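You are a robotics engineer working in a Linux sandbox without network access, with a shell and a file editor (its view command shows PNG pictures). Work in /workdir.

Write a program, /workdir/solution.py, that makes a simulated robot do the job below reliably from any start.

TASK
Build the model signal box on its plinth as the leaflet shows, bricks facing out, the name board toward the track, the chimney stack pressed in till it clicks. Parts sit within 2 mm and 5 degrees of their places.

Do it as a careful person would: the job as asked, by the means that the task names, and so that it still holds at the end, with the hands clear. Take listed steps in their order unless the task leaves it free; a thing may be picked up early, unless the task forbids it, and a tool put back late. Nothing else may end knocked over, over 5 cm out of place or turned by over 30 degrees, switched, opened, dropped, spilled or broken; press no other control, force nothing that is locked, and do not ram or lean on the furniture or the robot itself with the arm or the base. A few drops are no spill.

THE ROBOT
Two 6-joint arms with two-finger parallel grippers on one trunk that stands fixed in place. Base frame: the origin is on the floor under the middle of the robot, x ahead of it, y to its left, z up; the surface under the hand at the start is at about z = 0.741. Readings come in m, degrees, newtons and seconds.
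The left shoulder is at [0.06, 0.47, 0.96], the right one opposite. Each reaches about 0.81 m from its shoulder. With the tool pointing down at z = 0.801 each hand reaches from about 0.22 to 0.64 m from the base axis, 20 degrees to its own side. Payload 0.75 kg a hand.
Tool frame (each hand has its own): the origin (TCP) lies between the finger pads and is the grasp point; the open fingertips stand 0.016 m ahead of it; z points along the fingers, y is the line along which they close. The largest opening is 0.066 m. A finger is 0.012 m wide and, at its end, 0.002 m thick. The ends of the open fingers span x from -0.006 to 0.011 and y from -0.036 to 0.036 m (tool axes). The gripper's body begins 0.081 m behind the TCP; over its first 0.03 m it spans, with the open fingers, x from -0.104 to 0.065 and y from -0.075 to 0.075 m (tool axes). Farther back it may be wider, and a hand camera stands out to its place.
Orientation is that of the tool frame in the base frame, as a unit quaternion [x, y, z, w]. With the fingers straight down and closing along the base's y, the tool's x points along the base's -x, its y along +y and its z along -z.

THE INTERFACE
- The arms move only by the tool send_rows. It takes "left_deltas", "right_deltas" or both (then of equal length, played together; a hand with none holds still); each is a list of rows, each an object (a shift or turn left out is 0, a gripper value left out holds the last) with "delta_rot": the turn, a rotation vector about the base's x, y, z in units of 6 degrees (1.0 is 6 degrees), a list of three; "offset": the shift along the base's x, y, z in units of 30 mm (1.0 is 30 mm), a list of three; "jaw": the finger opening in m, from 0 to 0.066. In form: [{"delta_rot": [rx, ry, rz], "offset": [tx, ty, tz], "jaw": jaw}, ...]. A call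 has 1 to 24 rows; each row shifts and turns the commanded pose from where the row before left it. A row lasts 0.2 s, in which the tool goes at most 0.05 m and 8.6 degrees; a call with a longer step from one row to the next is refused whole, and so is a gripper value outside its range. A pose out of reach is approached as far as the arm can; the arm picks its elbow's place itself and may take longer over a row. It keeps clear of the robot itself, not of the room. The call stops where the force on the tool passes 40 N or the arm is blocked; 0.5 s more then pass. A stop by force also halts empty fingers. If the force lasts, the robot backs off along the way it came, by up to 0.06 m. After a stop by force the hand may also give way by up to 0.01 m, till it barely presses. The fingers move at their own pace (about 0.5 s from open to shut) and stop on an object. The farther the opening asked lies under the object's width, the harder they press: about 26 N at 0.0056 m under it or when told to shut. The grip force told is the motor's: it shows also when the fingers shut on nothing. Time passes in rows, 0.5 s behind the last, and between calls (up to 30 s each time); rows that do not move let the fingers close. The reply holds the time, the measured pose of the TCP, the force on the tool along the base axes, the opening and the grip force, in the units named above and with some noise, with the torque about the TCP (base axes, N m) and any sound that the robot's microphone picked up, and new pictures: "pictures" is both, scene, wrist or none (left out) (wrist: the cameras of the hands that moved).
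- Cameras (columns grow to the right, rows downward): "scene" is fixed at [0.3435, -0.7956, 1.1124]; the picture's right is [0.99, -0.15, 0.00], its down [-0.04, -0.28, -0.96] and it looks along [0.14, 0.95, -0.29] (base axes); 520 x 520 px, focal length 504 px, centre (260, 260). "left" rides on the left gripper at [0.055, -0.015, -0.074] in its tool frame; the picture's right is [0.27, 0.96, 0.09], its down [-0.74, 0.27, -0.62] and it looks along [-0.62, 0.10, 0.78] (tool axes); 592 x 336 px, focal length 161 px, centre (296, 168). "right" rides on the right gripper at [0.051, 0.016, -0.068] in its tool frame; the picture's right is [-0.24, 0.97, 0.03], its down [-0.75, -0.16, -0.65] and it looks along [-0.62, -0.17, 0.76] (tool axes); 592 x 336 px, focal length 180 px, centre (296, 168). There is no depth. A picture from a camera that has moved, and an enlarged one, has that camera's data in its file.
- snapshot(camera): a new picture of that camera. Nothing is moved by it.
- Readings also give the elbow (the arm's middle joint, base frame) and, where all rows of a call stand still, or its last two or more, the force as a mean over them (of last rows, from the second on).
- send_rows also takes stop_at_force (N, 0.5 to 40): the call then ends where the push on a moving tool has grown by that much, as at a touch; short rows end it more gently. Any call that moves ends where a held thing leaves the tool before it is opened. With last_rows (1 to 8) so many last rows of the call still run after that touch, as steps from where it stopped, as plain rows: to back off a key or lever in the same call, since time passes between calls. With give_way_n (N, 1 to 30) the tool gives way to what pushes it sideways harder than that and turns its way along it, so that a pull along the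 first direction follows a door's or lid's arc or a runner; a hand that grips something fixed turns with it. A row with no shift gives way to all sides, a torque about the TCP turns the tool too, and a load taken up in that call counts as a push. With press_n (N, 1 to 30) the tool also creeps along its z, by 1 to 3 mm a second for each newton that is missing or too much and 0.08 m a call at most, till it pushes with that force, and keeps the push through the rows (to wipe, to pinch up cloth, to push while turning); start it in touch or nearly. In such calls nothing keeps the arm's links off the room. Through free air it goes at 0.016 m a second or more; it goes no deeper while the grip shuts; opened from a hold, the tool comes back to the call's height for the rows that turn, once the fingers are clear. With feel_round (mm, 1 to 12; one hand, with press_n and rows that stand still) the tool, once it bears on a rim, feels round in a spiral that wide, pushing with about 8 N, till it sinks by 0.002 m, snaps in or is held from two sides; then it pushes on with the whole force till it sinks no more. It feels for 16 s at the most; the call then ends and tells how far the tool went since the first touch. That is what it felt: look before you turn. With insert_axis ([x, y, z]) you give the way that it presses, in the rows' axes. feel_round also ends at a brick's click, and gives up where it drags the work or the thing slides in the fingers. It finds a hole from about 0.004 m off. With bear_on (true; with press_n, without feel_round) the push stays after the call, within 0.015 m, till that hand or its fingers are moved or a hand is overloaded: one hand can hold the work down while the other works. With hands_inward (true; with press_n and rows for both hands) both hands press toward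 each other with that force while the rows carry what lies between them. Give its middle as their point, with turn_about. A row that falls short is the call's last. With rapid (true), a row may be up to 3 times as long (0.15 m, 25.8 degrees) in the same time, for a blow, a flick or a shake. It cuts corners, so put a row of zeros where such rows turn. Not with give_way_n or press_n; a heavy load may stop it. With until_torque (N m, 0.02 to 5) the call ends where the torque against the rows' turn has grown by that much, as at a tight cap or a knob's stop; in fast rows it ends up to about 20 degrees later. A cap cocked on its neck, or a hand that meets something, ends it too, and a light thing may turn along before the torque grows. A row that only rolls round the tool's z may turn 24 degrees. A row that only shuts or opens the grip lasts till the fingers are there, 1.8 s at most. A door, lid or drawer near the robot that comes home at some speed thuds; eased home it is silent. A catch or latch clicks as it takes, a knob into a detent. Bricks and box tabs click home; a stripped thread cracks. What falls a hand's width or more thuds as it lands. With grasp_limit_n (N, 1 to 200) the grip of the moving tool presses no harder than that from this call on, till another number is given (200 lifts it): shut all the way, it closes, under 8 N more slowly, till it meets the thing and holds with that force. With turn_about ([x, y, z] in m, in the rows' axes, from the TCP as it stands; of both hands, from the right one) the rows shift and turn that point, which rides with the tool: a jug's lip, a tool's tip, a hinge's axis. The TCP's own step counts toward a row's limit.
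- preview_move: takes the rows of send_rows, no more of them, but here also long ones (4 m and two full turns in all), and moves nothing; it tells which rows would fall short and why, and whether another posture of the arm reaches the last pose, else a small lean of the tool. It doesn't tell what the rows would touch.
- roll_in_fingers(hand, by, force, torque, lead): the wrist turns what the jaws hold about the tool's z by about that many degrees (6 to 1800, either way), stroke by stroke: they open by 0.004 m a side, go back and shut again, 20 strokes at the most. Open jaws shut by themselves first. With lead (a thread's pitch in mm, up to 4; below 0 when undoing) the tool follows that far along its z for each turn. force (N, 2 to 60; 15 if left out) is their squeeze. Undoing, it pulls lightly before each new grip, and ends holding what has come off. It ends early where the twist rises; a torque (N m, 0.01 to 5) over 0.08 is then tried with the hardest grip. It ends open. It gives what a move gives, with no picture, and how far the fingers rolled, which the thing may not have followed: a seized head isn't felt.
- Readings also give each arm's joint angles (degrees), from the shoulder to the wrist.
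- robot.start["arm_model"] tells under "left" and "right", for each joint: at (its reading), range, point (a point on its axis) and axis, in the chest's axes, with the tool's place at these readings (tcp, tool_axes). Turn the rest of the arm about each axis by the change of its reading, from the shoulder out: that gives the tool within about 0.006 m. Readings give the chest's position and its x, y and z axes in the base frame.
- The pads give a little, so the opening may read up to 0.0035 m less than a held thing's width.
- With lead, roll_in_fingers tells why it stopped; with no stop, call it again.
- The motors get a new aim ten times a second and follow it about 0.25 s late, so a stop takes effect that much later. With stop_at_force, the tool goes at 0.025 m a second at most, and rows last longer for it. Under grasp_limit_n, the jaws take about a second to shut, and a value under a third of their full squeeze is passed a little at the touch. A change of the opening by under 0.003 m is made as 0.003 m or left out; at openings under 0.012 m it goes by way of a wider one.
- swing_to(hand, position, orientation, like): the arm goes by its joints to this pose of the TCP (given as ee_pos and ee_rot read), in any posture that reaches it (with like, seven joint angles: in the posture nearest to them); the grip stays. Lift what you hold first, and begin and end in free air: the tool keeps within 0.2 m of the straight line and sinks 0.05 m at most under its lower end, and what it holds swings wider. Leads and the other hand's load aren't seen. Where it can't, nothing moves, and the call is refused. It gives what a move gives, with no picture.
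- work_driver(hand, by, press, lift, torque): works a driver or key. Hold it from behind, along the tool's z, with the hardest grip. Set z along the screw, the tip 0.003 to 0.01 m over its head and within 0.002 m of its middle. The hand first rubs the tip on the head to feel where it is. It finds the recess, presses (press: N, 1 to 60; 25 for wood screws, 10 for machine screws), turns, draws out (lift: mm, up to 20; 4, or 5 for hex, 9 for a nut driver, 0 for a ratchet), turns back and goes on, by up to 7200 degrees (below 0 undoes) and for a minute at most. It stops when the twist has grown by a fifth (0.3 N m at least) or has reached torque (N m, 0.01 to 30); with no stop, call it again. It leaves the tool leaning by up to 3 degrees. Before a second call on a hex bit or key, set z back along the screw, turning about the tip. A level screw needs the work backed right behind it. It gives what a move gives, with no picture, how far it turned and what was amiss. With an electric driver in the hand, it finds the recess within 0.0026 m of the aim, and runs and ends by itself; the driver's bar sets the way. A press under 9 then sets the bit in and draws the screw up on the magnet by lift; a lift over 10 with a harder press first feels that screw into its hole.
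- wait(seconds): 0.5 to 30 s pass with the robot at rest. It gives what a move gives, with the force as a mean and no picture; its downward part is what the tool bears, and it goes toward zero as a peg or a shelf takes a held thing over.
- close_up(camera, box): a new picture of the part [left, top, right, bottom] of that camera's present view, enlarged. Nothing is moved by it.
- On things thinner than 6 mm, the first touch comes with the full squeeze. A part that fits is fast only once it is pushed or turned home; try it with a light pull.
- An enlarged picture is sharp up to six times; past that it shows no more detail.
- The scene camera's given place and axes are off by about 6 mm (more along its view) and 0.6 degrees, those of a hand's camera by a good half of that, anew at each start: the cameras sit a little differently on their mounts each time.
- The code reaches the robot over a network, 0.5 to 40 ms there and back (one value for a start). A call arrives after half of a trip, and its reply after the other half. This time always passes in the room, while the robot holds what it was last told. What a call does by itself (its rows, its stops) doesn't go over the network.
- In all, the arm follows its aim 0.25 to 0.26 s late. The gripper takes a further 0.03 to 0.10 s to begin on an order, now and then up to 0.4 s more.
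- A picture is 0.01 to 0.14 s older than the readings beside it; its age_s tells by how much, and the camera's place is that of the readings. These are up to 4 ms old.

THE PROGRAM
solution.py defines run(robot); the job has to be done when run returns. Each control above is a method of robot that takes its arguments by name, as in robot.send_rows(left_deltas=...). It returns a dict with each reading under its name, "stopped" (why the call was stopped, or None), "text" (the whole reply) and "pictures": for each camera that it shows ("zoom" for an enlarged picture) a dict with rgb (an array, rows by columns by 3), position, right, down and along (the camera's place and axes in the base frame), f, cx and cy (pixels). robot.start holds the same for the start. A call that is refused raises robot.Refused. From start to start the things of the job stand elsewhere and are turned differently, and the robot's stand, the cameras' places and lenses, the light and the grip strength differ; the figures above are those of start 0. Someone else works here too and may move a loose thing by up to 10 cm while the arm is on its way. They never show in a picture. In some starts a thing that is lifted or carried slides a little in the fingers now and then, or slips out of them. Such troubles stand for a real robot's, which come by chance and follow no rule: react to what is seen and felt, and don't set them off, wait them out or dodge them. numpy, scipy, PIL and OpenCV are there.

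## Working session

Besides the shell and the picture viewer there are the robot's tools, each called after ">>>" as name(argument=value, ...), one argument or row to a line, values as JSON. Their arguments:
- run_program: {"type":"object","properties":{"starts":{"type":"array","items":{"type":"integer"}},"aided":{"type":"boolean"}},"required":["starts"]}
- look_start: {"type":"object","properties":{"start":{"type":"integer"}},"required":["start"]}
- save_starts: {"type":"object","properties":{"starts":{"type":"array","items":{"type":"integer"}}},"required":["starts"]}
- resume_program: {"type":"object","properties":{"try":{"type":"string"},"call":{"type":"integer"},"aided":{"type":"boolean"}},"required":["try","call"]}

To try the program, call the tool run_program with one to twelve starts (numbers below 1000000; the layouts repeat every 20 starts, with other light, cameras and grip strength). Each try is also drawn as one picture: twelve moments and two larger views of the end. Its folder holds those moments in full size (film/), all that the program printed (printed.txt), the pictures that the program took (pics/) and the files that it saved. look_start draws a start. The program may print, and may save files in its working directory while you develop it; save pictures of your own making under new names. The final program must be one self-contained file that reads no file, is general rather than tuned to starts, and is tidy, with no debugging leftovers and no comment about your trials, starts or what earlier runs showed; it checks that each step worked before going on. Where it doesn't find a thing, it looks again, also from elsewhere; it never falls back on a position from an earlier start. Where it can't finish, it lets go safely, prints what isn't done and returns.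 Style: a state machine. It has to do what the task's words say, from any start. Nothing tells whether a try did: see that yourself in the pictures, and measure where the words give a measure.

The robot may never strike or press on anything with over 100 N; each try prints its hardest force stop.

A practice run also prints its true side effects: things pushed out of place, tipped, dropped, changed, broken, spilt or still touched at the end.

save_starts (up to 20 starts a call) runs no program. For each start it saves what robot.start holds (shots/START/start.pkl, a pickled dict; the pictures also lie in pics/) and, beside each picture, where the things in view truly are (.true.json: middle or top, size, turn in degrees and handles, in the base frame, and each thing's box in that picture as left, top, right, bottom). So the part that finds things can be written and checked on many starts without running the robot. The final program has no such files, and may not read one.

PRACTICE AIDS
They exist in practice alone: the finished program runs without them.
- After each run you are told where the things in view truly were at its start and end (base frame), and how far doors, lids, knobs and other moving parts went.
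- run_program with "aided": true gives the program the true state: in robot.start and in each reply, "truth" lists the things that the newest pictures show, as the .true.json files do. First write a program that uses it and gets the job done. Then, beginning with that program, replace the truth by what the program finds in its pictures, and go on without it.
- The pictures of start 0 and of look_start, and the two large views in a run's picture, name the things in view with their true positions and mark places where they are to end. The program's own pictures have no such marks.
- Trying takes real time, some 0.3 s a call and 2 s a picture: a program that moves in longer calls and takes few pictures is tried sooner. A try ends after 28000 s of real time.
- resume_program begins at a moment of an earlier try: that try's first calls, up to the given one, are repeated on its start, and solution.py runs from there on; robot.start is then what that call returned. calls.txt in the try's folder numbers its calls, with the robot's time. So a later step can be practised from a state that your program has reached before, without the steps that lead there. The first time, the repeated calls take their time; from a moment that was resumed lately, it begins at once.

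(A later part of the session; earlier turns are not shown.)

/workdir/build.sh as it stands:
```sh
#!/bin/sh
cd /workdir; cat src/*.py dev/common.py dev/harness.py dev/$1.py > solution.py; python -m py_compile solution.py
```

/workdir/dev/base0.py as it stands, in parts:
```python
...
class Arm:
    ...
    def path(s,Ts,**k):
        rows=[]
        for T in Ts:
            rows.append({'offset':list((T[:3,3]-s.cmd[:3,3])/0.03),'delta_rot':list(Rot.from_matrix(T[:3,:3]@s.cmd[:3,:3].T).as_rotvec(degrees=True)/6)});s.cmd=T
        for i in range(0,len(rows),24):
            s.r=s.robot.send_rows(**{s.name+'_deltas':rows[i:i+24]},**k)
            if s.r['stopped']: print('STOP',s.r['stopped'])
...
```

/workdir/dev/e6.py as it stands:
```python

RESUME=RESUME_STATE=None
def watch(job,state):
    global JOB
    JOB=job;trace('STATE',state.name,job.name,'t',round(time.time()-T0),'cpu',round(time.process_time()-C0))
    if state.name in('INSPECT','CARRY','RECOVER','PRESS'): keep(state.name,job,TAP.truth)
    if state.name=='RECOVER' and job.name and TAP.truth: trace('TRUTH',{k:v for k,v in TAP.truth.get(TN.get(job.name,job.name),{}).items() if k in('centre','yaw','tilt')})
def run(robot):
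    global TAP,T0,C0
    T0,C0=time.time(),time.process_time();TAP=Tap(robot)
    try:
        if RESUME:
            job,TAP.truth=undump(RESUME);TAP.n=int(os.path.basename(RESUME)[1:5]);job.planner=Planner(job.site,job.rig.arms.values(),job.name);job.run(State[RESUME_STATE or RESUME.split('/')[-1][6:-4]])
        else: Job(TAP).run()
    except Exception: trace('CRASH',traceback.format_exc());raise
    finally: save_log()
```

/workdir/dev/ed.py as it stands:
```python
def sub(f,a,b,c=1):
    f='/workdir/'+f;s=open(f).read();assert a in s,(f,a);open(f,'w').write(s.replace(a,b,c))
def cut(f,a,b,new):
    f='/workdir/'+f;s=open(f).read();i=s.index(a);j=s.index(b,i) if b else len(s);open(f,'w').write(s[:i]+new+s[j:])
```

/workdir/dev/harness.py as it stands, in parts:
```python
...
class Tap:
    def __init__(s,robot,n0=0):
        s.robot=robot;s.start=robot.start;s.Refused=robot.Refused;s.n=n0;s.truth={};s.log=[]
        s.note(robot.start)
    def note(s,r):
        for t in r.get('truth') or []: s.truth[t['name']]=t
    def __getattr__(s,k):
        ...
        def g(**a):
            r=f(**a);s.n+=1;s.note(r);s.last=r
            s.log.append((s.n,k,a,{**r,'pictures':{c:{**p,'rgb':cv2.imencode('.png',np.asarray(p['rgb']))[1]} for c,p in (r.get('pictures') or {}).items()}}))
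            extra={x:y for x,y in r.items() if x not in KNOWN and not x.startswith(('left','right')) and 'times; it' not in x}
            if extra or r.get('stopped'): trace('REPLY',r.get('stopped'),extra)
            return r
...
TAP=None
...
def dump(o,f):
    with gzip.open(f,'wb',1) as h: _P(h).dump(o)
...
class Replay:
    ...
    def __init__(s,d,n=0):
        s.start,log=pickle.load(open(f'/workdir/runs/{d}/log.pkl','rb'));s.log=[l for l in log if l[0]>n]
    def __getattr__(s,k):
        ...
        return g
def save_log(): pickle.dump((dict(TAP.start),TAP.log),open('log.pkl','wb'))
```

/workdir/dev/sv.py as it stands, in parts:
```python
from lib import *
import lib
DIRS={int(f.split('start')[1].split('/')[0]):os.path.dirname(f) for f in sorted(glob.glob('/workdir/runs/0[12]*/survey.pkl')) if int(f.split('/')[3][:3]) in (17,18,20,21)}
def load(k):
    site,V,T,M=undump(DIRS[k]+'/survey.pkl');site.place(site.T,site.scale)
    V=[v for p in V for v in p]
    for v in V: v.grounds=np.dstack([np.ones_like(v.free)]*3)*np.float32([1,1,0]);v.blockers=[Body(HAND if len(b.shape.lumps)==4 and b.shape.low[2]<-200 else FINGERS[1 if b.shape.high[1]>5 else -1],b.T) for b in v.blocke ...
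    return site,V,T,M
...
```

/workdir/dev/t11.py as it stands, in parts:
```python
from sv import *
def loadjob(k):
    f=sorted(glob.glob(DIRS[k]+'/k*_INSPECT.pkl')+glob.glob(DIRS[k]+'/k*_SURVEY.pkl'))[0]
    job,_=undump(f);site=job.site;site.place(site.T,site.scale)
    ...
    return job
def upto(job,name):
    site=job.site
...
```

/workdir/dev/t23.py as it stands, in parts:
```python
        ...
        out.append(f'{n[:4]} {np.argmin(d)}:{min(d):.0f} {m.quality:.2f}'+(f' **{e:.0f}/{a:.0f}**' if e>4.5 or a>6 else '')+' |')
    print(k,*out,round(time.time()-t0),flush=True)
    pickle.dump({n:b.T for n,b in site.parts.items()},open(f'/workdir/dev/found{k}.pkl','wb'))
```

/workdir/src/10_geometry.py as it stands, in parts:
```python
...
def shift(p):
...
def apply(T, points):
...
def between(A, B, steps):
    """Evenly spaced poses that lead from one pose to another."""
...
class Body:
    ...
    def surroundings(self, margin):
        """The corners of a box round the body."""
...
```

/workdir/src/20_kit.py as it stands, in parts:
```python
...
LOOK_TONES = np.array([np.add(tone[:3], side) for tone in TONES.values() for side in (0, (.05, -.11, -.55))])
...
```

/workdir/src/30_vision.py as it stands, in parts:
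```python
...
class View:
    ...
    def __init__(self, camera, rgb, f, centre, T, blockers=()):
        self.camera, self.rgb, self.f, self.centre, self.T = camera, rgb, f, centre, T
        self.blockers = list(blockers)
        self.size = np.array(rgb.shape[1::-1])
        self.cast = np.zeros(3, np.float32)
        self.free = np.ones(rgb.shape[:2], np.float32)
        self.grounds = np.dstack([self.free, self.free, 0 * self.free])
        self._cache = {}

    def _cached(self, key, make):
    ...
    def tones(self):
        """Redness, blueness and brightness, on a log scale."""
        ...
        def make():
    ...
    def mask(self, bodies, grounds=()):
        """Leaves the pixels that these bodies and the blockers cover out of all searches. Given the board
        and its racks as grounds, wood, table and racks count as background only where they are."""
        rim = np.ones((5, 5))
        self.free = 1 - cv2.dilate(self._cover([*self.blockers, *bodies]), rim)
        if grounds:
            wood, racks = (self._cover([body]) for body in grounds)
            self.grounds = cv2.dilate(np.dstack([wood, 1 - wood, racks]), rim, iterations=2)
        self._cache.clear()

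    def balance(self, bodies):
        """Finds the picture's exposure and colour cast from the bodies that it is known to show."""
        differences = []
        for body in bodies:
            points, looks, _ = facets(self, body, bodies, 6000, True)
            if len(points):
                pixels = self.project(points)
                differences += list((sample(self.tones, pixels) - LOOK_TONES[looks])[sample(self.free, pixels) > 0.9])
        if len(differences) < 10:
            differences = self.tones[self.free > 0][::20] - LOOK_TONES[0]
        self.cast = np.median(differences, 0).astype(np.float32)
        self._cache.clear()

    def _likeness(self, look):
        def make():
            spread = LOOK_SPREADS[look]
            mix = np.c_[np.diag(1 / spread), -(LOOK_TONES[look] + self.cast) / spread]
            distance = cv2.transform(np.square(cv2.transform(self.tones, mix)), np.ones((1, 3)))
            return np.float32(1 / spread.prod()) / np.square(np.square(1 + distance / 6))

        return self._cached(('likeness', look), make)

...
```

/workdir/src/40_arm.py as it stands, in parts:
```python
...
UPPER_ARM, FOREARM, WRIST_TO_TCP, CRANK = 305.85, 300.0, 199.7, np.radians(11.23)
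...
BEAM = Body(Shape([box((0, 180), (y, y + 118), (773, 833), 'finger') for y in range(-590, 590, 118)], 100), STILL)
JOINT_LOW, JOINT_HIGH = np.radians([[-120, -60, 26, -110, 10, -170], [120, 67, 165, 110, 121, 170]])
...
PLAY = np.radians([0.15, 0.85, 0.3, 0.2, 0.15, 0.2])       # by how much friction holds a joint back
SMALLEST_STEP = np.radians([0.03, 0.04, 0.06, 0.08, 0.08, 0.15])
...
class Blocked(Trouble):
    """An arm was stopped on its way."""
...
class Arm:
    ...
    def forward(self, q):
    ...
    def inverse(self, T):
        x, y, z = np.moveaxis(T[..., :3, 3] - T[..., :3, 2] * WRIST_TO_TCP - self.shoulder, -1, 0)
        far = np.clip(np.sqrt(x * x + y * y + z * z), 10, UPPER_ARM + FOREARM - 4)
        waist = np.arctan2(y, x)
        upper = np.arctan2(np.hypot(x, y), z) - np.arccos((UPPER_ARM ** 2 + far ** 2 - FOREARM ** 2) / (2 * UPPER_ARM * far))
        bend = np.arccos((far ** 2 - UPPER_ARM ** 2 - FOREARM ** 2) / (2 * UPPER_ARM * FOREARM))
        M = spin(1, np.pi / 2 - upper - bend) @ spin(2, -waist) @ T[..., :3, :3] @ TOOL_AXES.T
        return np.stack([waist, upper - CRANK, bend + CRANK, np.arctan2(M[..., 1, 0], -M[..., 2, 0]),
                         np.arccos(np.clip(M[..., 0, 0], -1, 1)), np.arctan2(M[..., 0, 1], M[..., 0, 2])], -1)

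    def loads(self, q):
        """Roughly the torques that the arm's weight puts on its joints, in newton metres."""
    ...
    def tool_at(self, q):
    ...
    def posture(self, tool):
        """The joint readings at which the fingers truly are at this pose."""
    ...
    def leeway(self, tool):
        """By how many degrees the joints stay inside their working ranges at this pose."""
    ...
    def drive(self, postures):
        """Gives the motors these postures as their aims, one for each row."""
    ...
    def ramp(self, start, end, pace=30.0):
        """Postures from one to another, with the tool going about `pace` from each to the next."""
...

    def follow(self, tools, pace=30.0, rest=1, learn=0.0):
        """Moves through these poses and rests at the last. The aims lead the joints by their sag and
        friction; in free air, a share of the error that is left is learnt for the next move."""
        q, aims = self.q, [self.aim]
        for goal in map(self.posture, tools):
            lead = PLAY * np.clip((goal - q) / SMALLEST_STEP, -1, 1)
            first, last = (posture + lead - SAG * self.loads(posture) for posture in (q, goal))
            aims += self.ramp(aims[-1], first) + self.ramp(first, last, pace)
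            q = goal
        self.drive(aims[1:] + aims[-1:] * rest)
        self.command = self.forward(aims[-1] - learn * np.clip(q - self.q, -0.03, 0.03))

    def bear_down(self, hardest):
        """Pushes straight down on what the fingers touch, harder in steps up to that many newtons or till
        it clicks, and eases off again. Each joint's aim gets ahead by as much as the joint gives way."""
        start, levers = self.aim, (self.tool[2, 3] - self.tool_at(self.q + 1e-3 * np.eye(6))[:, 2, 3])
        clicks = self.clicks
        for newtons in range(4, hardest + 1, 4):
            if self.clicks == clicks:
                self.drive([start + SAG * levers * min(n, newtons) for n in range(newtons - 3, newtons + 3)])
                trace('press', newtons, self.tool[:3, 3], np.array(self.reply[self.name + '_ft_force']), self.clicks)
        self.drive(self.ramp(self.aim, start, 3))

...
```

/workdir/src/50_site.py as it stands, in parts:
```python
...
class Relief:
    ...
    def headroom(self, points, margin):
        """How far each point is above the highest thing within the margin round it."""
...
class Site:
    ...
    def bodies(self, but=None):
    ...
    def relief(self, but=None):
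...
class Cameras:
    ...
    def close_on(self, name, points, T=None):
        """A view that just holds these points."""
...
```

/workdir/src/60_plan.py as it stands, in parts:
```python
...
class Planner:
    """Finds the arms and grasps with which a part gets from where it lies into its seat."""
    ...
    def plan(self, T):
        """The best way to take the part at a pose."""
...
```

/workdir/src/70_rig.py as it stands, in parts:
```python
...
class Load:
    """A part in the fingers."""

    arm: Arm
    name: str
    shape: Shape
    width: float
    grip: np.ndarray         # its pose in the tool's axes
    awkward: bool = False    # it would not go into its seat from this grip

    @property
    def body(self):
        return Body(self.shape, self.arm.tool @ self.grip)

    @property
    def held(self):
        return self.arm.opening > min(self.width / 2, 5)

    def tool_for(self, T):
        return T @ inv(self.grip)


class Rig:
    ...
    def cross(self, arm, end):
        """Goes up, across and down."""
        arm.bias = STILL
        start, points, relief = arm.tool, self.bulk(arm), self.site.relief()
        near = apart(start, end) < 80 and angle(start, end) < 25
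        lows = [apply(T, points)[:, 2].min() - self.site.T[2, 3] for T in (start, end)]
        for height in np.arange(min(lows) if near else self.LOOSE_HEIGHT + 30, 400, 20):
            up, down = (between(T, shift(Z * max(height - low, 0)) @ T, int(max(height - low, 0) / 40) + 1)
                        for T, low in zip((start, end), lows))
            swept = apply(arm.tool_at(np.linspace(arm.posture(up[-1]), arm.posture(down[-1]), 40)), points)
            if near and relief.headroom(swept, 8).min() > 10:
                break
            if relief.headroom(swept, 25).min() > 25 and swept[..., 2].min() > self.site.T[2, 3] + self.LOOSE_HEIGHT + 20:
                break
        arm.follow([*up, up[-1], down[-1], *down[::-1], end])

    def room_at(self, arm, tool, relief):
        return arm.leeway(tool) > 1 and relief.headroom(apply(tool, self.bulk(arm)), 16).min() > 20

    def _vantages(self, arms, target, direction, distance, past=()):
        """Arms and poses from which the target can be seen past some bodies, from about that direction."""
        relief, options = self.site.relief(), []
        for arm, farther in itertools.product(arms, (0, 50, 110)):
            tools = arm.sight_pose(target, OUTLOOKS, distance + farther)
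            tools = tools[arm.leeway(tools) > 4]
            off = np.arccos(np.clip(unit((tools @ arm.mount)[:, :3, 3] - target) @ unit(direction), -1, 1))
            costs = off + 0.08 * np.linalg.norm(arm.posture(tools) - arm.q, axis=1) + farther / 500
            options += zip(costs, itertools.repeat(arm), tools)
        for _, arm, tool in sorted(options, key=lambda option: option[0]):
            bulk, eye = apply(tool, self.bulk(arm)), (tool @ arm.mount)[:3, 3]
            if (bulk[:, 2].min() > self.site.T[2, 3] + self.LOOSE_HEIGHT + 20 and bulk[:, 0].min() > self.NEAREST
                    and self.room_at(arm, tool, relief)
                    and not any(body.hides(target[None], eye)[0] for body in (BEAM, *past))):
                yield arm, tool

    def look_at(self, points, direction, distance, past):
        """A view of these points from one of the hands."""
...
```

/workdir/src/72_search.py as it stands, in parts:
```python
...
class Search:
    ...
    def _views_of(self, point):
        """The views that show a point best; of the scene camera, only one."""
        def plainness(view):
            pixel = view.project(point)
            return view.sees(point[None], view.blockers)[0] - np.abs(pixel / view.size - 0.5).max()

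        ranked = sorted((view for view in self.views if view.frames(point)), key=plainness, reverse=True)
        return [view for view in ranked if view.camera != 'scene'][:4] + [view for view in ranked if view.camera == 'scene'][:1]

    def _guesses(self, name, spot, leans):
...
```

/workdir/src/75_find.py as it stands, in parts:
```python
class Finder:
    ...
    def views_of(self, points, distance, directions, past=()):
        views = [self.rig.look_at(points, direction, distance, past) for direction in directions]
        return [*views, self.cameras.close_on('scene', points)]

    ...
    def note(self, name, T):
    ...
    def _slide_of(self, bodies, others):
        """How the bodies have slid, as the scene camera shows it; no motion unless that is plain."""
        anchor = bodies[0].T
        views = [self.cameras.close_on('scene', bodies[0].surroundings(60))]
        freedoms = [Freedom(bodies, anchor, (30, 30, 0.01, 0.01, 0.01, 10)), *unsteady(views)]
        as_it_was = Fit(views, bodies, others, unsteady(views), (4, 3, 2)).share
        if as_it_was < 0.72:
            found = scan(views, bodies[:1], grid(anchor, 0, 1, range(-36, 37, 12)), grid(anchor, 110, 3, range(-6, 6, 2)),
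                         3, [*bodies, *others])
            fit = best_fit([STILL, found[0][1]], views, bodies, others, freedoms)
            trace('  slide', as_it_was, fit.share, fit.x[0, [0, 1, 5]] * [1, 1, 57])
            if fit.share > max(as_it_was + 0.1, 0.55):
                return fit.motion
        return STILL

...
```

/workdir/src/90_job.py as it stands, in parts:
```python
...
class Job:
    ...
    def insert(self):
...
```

View /tmp/a.png

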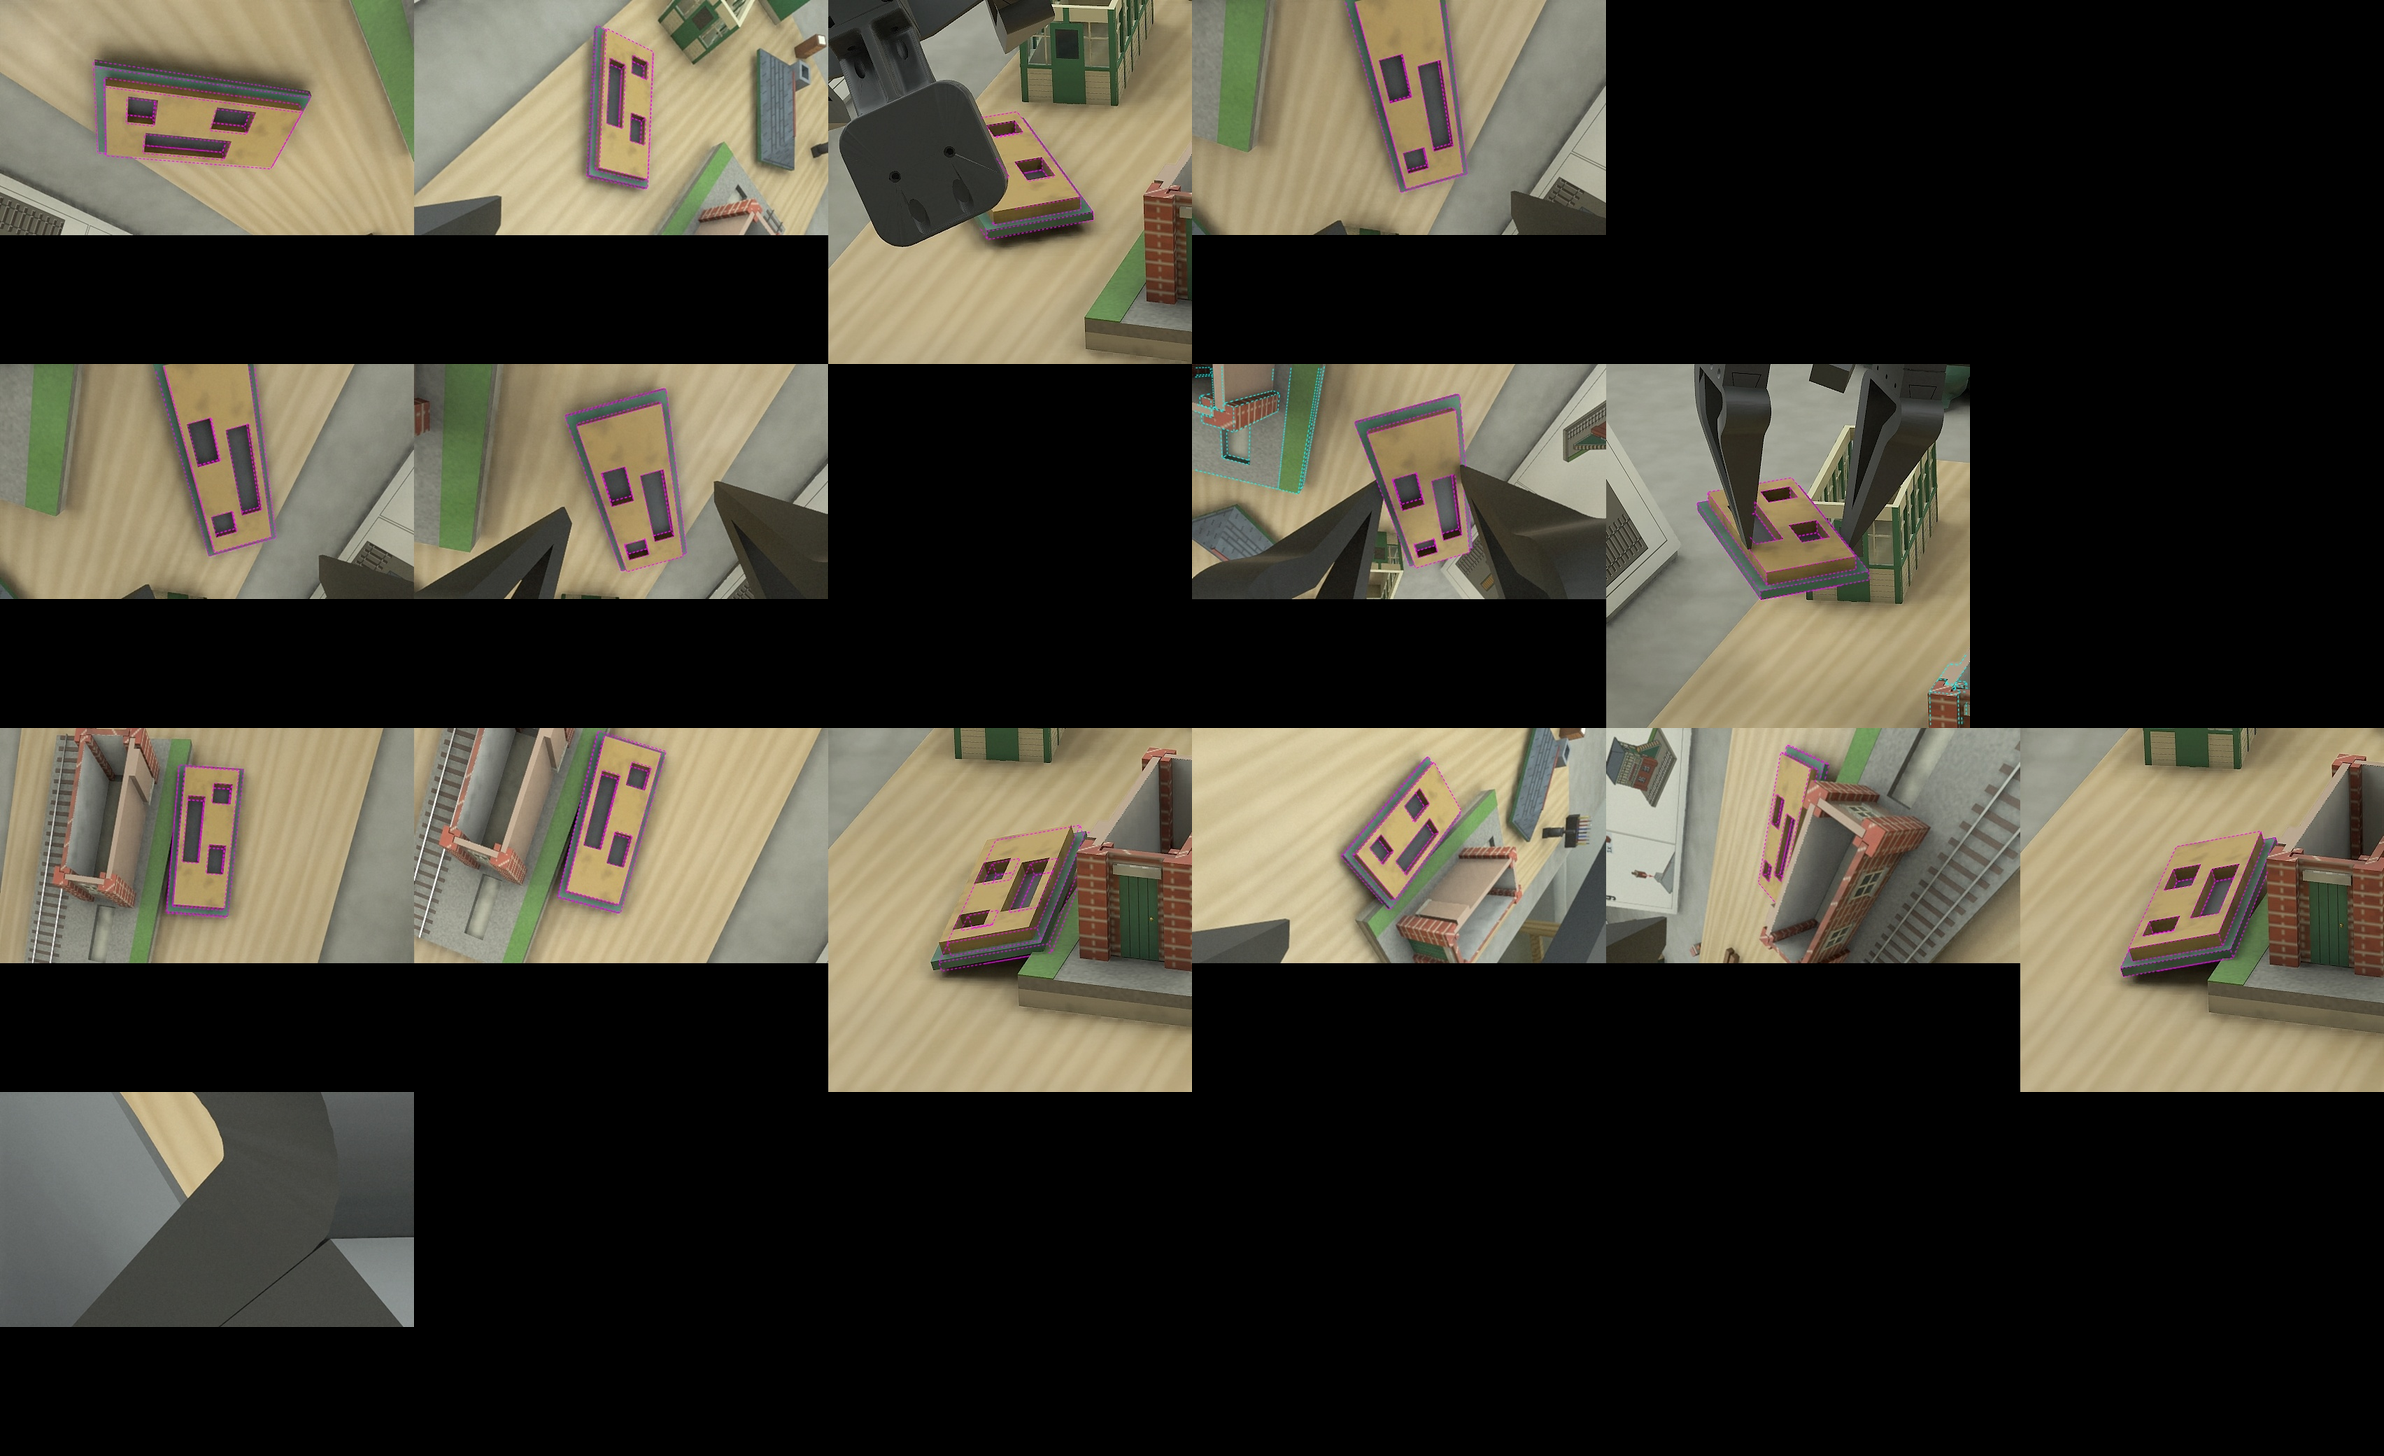

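```bash
cd /workdir/dev; cat > jl.py <<'E'
import pickle,sys,numpy as np
s,log=pickle.load(open(f'/workdir/runs/{sys.argv[1]}/log.pkl','rb'))
for n,k,a,r in log:
    if int(sys.argv[2])<=n<=int(sys.argv[3]) and k=='send_rows':
        h='left' if 'left_deltas' in a else 'right';print(n,h,len(a[h+'_deltas']),r[h+'_ee_pos'],r[h+'_joint angles'],r[h+'_ft_force'],r[h+'_grip_width'])
E
python jl.py 022_start27 583 612
```

```text
583 right 24 [0.5976, -0.2746, 1.0253] [5.2, 26.8, 0.0, 74.5, 55.4, 62.6, 172.9] [18.6, 2.3, -0.4] 0.066
584 right 23 [0.4751, -0.496, 1.2587] [-25.0, 33.4, 0.0, 15.0, 70.5, 126.0, 136.7] [-3.0, 2.8, -1.6] 0.066
585 left 24 [0.5512, 0.1537, 0.9849] [21.0, 42.7, 0.0, 46.8, 37.1, 83.3, 117.5] [-20.2, 7.7, -4.9] 0.0658
586 left 10 [0.5493, 0.0959, 0.8756] [23.7, 61.9, 0.0, 35.2, 47.3, 82.9, 147.1] [-25.4, 9.8, 1.1] 0.0658
588 right 24 [0.5615, -0.4905, 1.2948] [-23.9, 7.5, 0.0, 70.9, 80.7, 69.4, 172.5] [13.0, -6.5, 5.1] 0.066
589 right 24 [0.4691, -0.4021, 1.2638] [-12.4, 32.6, 0.0, 15.7, 71.1, 125.2, 108.3] [5.8, -0.9, 2.7] 0.066
590 right 9 [0.4706, -0.4038, 1.2563] [-12.3, 32.1, 0.0, 18.1, 69.6, 125.7, 105.9] [13.3, -3.1, 4.3] 0.066
591 left 24 [0.3944, -0.0503, 0.9524] [70.9, 59.3, 0.0, 25.7, -46.8, 89.4, 157.8] [-4.7, 15.9, -3.2] 0.0658
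592 left 6 [0.3962, -0.0489, 0.8993] [70.7, 58.8, 0.0, 36.9, -47.5, 81.9, 165.8] [1.4, -4.5, 4.7] 0.0658
595 left 24 [0.4384, 0.3419, 1.1758] [24.4, -6.8, 0.0, 80.0, -11.6, 80.7, 39.7] [11.5, -4.9, 7.6] 0.0658
596 left 11 [0.3528, 0.4199, 1.2043] [9.7, -27.9, 0.0, 94.6, 0.0, 80.1, -0.4] [5.6, -2.5, 8.2] 0.0658
597 right 24 [0.5817, -0.3835, 1.3058] [-9.6, 8.6, 0.0, 71.0, 85.4, 59.9, 172.4] [-7.6, 0.5, -7.2] 0.066
598 right 24 [0.6526, -0.2937, 1.2183] [-1.2, 56.6, 0.0, 18.3, 107.1, 80.7, 145.8] [-15.4, 1.0, -1.0] 0.066
599 right 6 [0.6506, -0.2936, 1.2161] [-1.2, 59.0, 0.0, 13.9, 107.2, 81.2, 147.1] [-7.0, 0.0, 1.2] 0.066
600 right 1 [0.6505, -0.2935, 1.2162] [-1.2, 59.1, 0.0, 13.8, 107.2, 81.2, 147.1] [-6.7, -0.1, 0.4] 0.066
602 right 24 [0.6886, -0.3124, 1.2666] [5.1, 22.8, 0.0, 59.8, 85.5, 30.4, 172.5] [2.5, 0.0, -7.0] 0.066
603 right 24 [0.6887, -0.3124, 1.2665] [5.1, 22.8, 0.0, 59.8, 85.5, 30.4, 172.5] [1.6, 0.2, -5.8] 0.066
604 right 24 [0.6234, -0.2241, 1.1504] [6.3, 66.1, 0.0, 15.8, 114.1, 89.1, 96.2] [-10.5, -1.1, 1.4] 0.066
605 right 6 [0.6199, -0.2239, 1.0896] [6.4, 63.3, 0.0, 33.0, 113.5, 95.2, 84.0] [14.6, 2.3, 1.0] 0.066
606 right 24 [0.6668, -0.2588, 1.1888] [15.3, 17.7, 0.0, 74.8, 68.0, 13.5, 173.1] [2.4, -0.4, -6.8] 0.066
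607 right 24 [0.6669, -0.2588, 1.1893] [15.3, 17.7, 0.0, 74.8, 68.5, 13.4, 173.1] [5.4, 0.8, -2.7] 0.066
608 right 24 [0.4488, -0.3367, 1.2154] [9.9, -13.4, 0.0, 86.5, 20.9, 64.8, 53.0] [10.7, 3.3, 6.5] 0.066
609 right 14 [0.36, -0.418, 1.2025] [9.8, -25.2, 0.0, 92.1, 0.1, 82.3, 9.3] [0.4, -0.3, -0.5] 0.066
610 left 1 [0.3528, 0.4199, 1.2043] [9.7, -27.9, 0.0, 94.6, 0.0, 80.1, -0.4] [4.8, -2.3, 7.2] 0.0658
611 right 1 [0.36, -0.418, 1.2025] [9.8, -25.2, 0.0, 92.1, 0.1, 82.3, 9.3] [0.8, -0.5, -0.2] 0.066
```

```bash
cd /workdir/dev && export OMP_NUM_THREADS=1 && python - <<'E'
import sys; sys.path.insert(0,'/workdir/dev')
from ed import *
f='src/30_vision.py'
sub(f,'''    @property
    def eye(self):''','''    def forget(self):
        """Drops all that has been worked out from the picture."""
        self._cache.clear()

    @property
    def eye(self):''')
sub(f,'''iterations=2)
        self._cache.clear()''','''iterations=2)
        self.forget()''')
sub(f,'''            differences = self.tones[self.free > 0][::20] - LOOK_TONES[0]
        self.cast = np.median(differences, 0).astype(np.float32)
        self._cache.clear()''','''            differences = self.tones[self.free == self.free.max()][::20] - LOOK_TONES[0]
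        self.cast = np.median(differences, 0).astype(np.float32)
        self.forget()''')
sub(f,"np.dstack([self.free, self.free, 0 * self.free])","np.full(rgb.shape, (1, 1, 0), np.uint8)")
sub(f,"np.dstack([wood, 1 - wood, racks]), rim","np.dstack([wood, 1 - wood, racks]).astype(np.uint8), rim")
sub(f,"return self._cached(('likeness', look), make)","return self._cached(('likeness', look), make) if look < 6 else make()")
sub('src/72_search.py','''        return [view for view in ranked if view.camera != 'scene'][:4] + [view for view in ranked if view.camera == 'scene'][:1]
''','''        best = [view for view in ranked if view.camera != 'scene'][:4] + [view for view in ranked if view.camera == 'scene'][:1]
        for view in set(self.views) - set(best):
            view.forget()
        return best
''')
f='src/40_arm.py'
sub(f,'UPPER_ARM + FOREARM - 4)','UPPER_ARM + FOREARM - 0.1)')
sub(f,'''SAG = ''','''OVERRUN = np.radians([30, 2, 3, 40, 3, 3])                 # by how much the joints may pass those working ranges
SAG = ''')
cut(f,'    def follow(self','    def bear_down','''    def along(self, tools, q):
        """The postures that lead on from one through these poses, as nearly as the joints' ranges allow."""
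        postures = np.unwrap([q, *self.posture(np.array(tools))], axis=0)[1:]
        return list(np.clip(postures, JOINT_LOW - OVERRUN, JOINT_HIGH + OVERRUN))

    def move(self, postures, pace=30.0, rest=1, learn=0.0):
        """Moves through these postures and rests at the last. The aims lead the joints by their sag and
        friction; in free air, a share of the error that is left is learnt for the next move."""
        q, aims = self.q, [self.aim]
        for goal in postures:
            lead = PLAY * np.clip((goal - q) / SMALLEST_STEP, -1, 1)
            first, last = (posture + lead - SAG * self.loads(posture) for posture in (q, goal))
            aims += self.ramp(aims[-1], first) + self.ramp(first, last, pace)
            q = goal
        self.drive(aims[1:] + aims[-1:] * rest)
        if np.abs(q - self.q).max() > 0.2:
            self.command = self.reading
            raise Blocked(f'the {self.name} arm did not get where it was sent')
        self.command = self.forward(aims[-1] - learn * np.clip(q - self.q, -0.03, 0.03))

    def follow(self, tools, pace, **options):
        self.move(self.along(tools, self.q), pace, **options)

''')
f='src/70_rig.py'
cut(f,'        for height in np.arange(min(lows)','    def room_at','''        for height in (min(lows) if near else self.LOOSE_HEIGHT + 30) + np.arange(0, 320, 20):
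            rises = np.maximum(height - np.array(lows), 0)
            up, down = (arm.along(between(T, shift(Z * rise) @ T, int(rise / 40) + 1), arm.posture(T))
                        for T, rise in zip((start, end), rises))
            swept = apply(arm.tool_at(np.linspace(up[-1], down[-1], 40)), points)
            if near and relief.headroom(swept, 8).min() > 10:
                break
            if relief.headroom(swept, 25).min() > 25 and swept[..., 2].min() > self.site.T[2, 3] + self.LOOSE_HEIGHT + 20:
                break
        arm.move([*up, up[-1], down[-1], *down[::-1], *arm.along([end], down[0])])

''')
sub(f,'''            tools = tools[arm.leeway(tools) > 4]
''','''            tools = tools[arm.leeway(tools) > 6]
''')
f='src/75_find.py'
sub(f,'''        views = [self.rig.look_at(points, direction, distance, past) for direction in directions]
        return [*views, self.cameras.close_on('scene', points)]''','''        return [self.cameras.close_on('scene', points),
                *(self.rig.look_at(points, direction, distance, past) for direction in directions)]''')
sub(f,'''            if fit.share > max(as_it_was + 0.1, 0.55):''','''            far = np.linalg.norm(apply(fit.motion, corners) - corners, axis=1).max() > 12
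            if far and fit.share > max(as_it_was + 0.1, 0.55):''')
sub(f,'''        anchor = bodies[0].T
        views = [self.cameras.close_on('scene', bodies[0].surroundings(60))]''','''        anchor, corners = bodies[0].T, bodies[0].surroundings(60)
        views = [self.cameras.close_on('scene', corners)]''')
# dev log to disk
f='dev/harness.py'
sub(f,"s.log.append((s.n,k,a,","put((s.n,k,a,")
sub(f,"        s.note(robot.start)\n","        s.note(robot.start);put(dict(robot.start))\n")
sub(f,"def save_log(): pickle.dump((dict(TAP.start),TAP.log),open('log.pkl','wb'))","""def save_log(): pass
def put(o):
    if not os.getcwd().endswith('/dev'):
        with open('log.pkl','ab') as h: pickle.dump(o,h)
def read_log(d):
    h=open(f'/workdir/runs/{d}/log.pkl','rb');s=pickle.load(h);L=[]
    if isinstance(s,tuple): return s
    while h.peek(1): L.append(pickle.load(h))
    return s,L""")
sub(f,"pickle.load(open(f'/workdir/runs/{d}/log.pkl','rb'));s.log","read_log(d);s.log")
sub('dev/jl.py',"import pickle,sys,numpy as np\ns,log=pickle.load(open(f'/workdir/runs/{sys.argv[1]}/log.pkl','rb'))","from lib import *\ns,log=read_log(sys.argv[1])")
sub('dev/e6.py',"'cpu',round(time.process_time()-C0))","'cpu',round(time.process_time()-C0),'MB',__import__('resource').getrusage(0).ru_maxrss>>10)")
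sub('dev/t23.py',"round(time.time()-t0),flush","round(time.time()-t0),__import__('resource').getrusage(0).ru_maxrss>>10,flush")
sub('dev/sv.py',"v.grounds=np.dstack([np.ones_like(v.free)]*3)*np.float32([1,1,0]);v.blockers=[","v.grounds=np.full(v.rgb.shape,(1,1,0),np.uint8);v.blockers=[BEAM]+[")
E
grep -n "follow(" ../src/*.py | grep -v "pace" ; tail -n 6 /tmp/o1 | grep -o '^[0-9]* \|[a-z-]* [0-9:]* [0-9.-]* \*\*[0-9/]*\*\*\|[a-z-]* [0-9:]* \(0\.\|1\.0\)[0-9]*' | tr '\n' ' '; python t23.py 18 & /usr/bin/env python - <<'E'
import sys;sys.argv=['x']
from t11 import *
import resource
job=loadjob(3);print(resource.getrusage(0).ru_maxrss>>10)
P=Planner(job.site,job.rig.arms.values(),'two-window wall');P.seatings;print(resource.getrusage(0).ru_maxrss>>10)
P.prospects;print(resource.getrusage(0).ru_maxrss>>10)
P.plan([T for T in P.free_poses if T[2,2]<.5][0]);print(resource.getrusage(0).ru_maxrss>>10)
E
wait; du -sh /workdir/runs; df -h /workdir | tail -1
```

```text
14  15  leve 0:1 1.53 **3/180** 16  17  18  19  flue 0:3 1.22 **132/89** 104
168
226
239
18 roof 0:1 2.25 | floo 0:0 2.08 | cabi 0:1 1.38 | stai 0:3 1.68 | leve 0:1 1.50 | stov 0:1 1.91 | two- 0:2 1.61 | flue 0:4 1.51 | desk 0:1 1.38 | door 1:1 1.49 | chim 0:6 1.48 | one- 0:5 1.53 | 67 473
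8.0G	/workdir/runs
/dev/vda        252G   11G   71G  13% /
```

```bash
cd /workdir && ls && wc -l src/*.py
```

```text
__pycache__
build.sh
dev
mont.py
pics
runs
shots
solution.py
src
start0
tab.py
    21 src/00_head.py
   252 src/10_geometry.py
   194 src/20_kit.py
   341 src/30_vision.py
   260 src/40_arm.py
   206 src/50_site.py
   260 src/60_plan.py
   213 src/70_rig.py
   144 src/72_search.py
   209 src/75_find.py
   281 src/80_hands.py
   163 src/90_job.py
  2544 total
```

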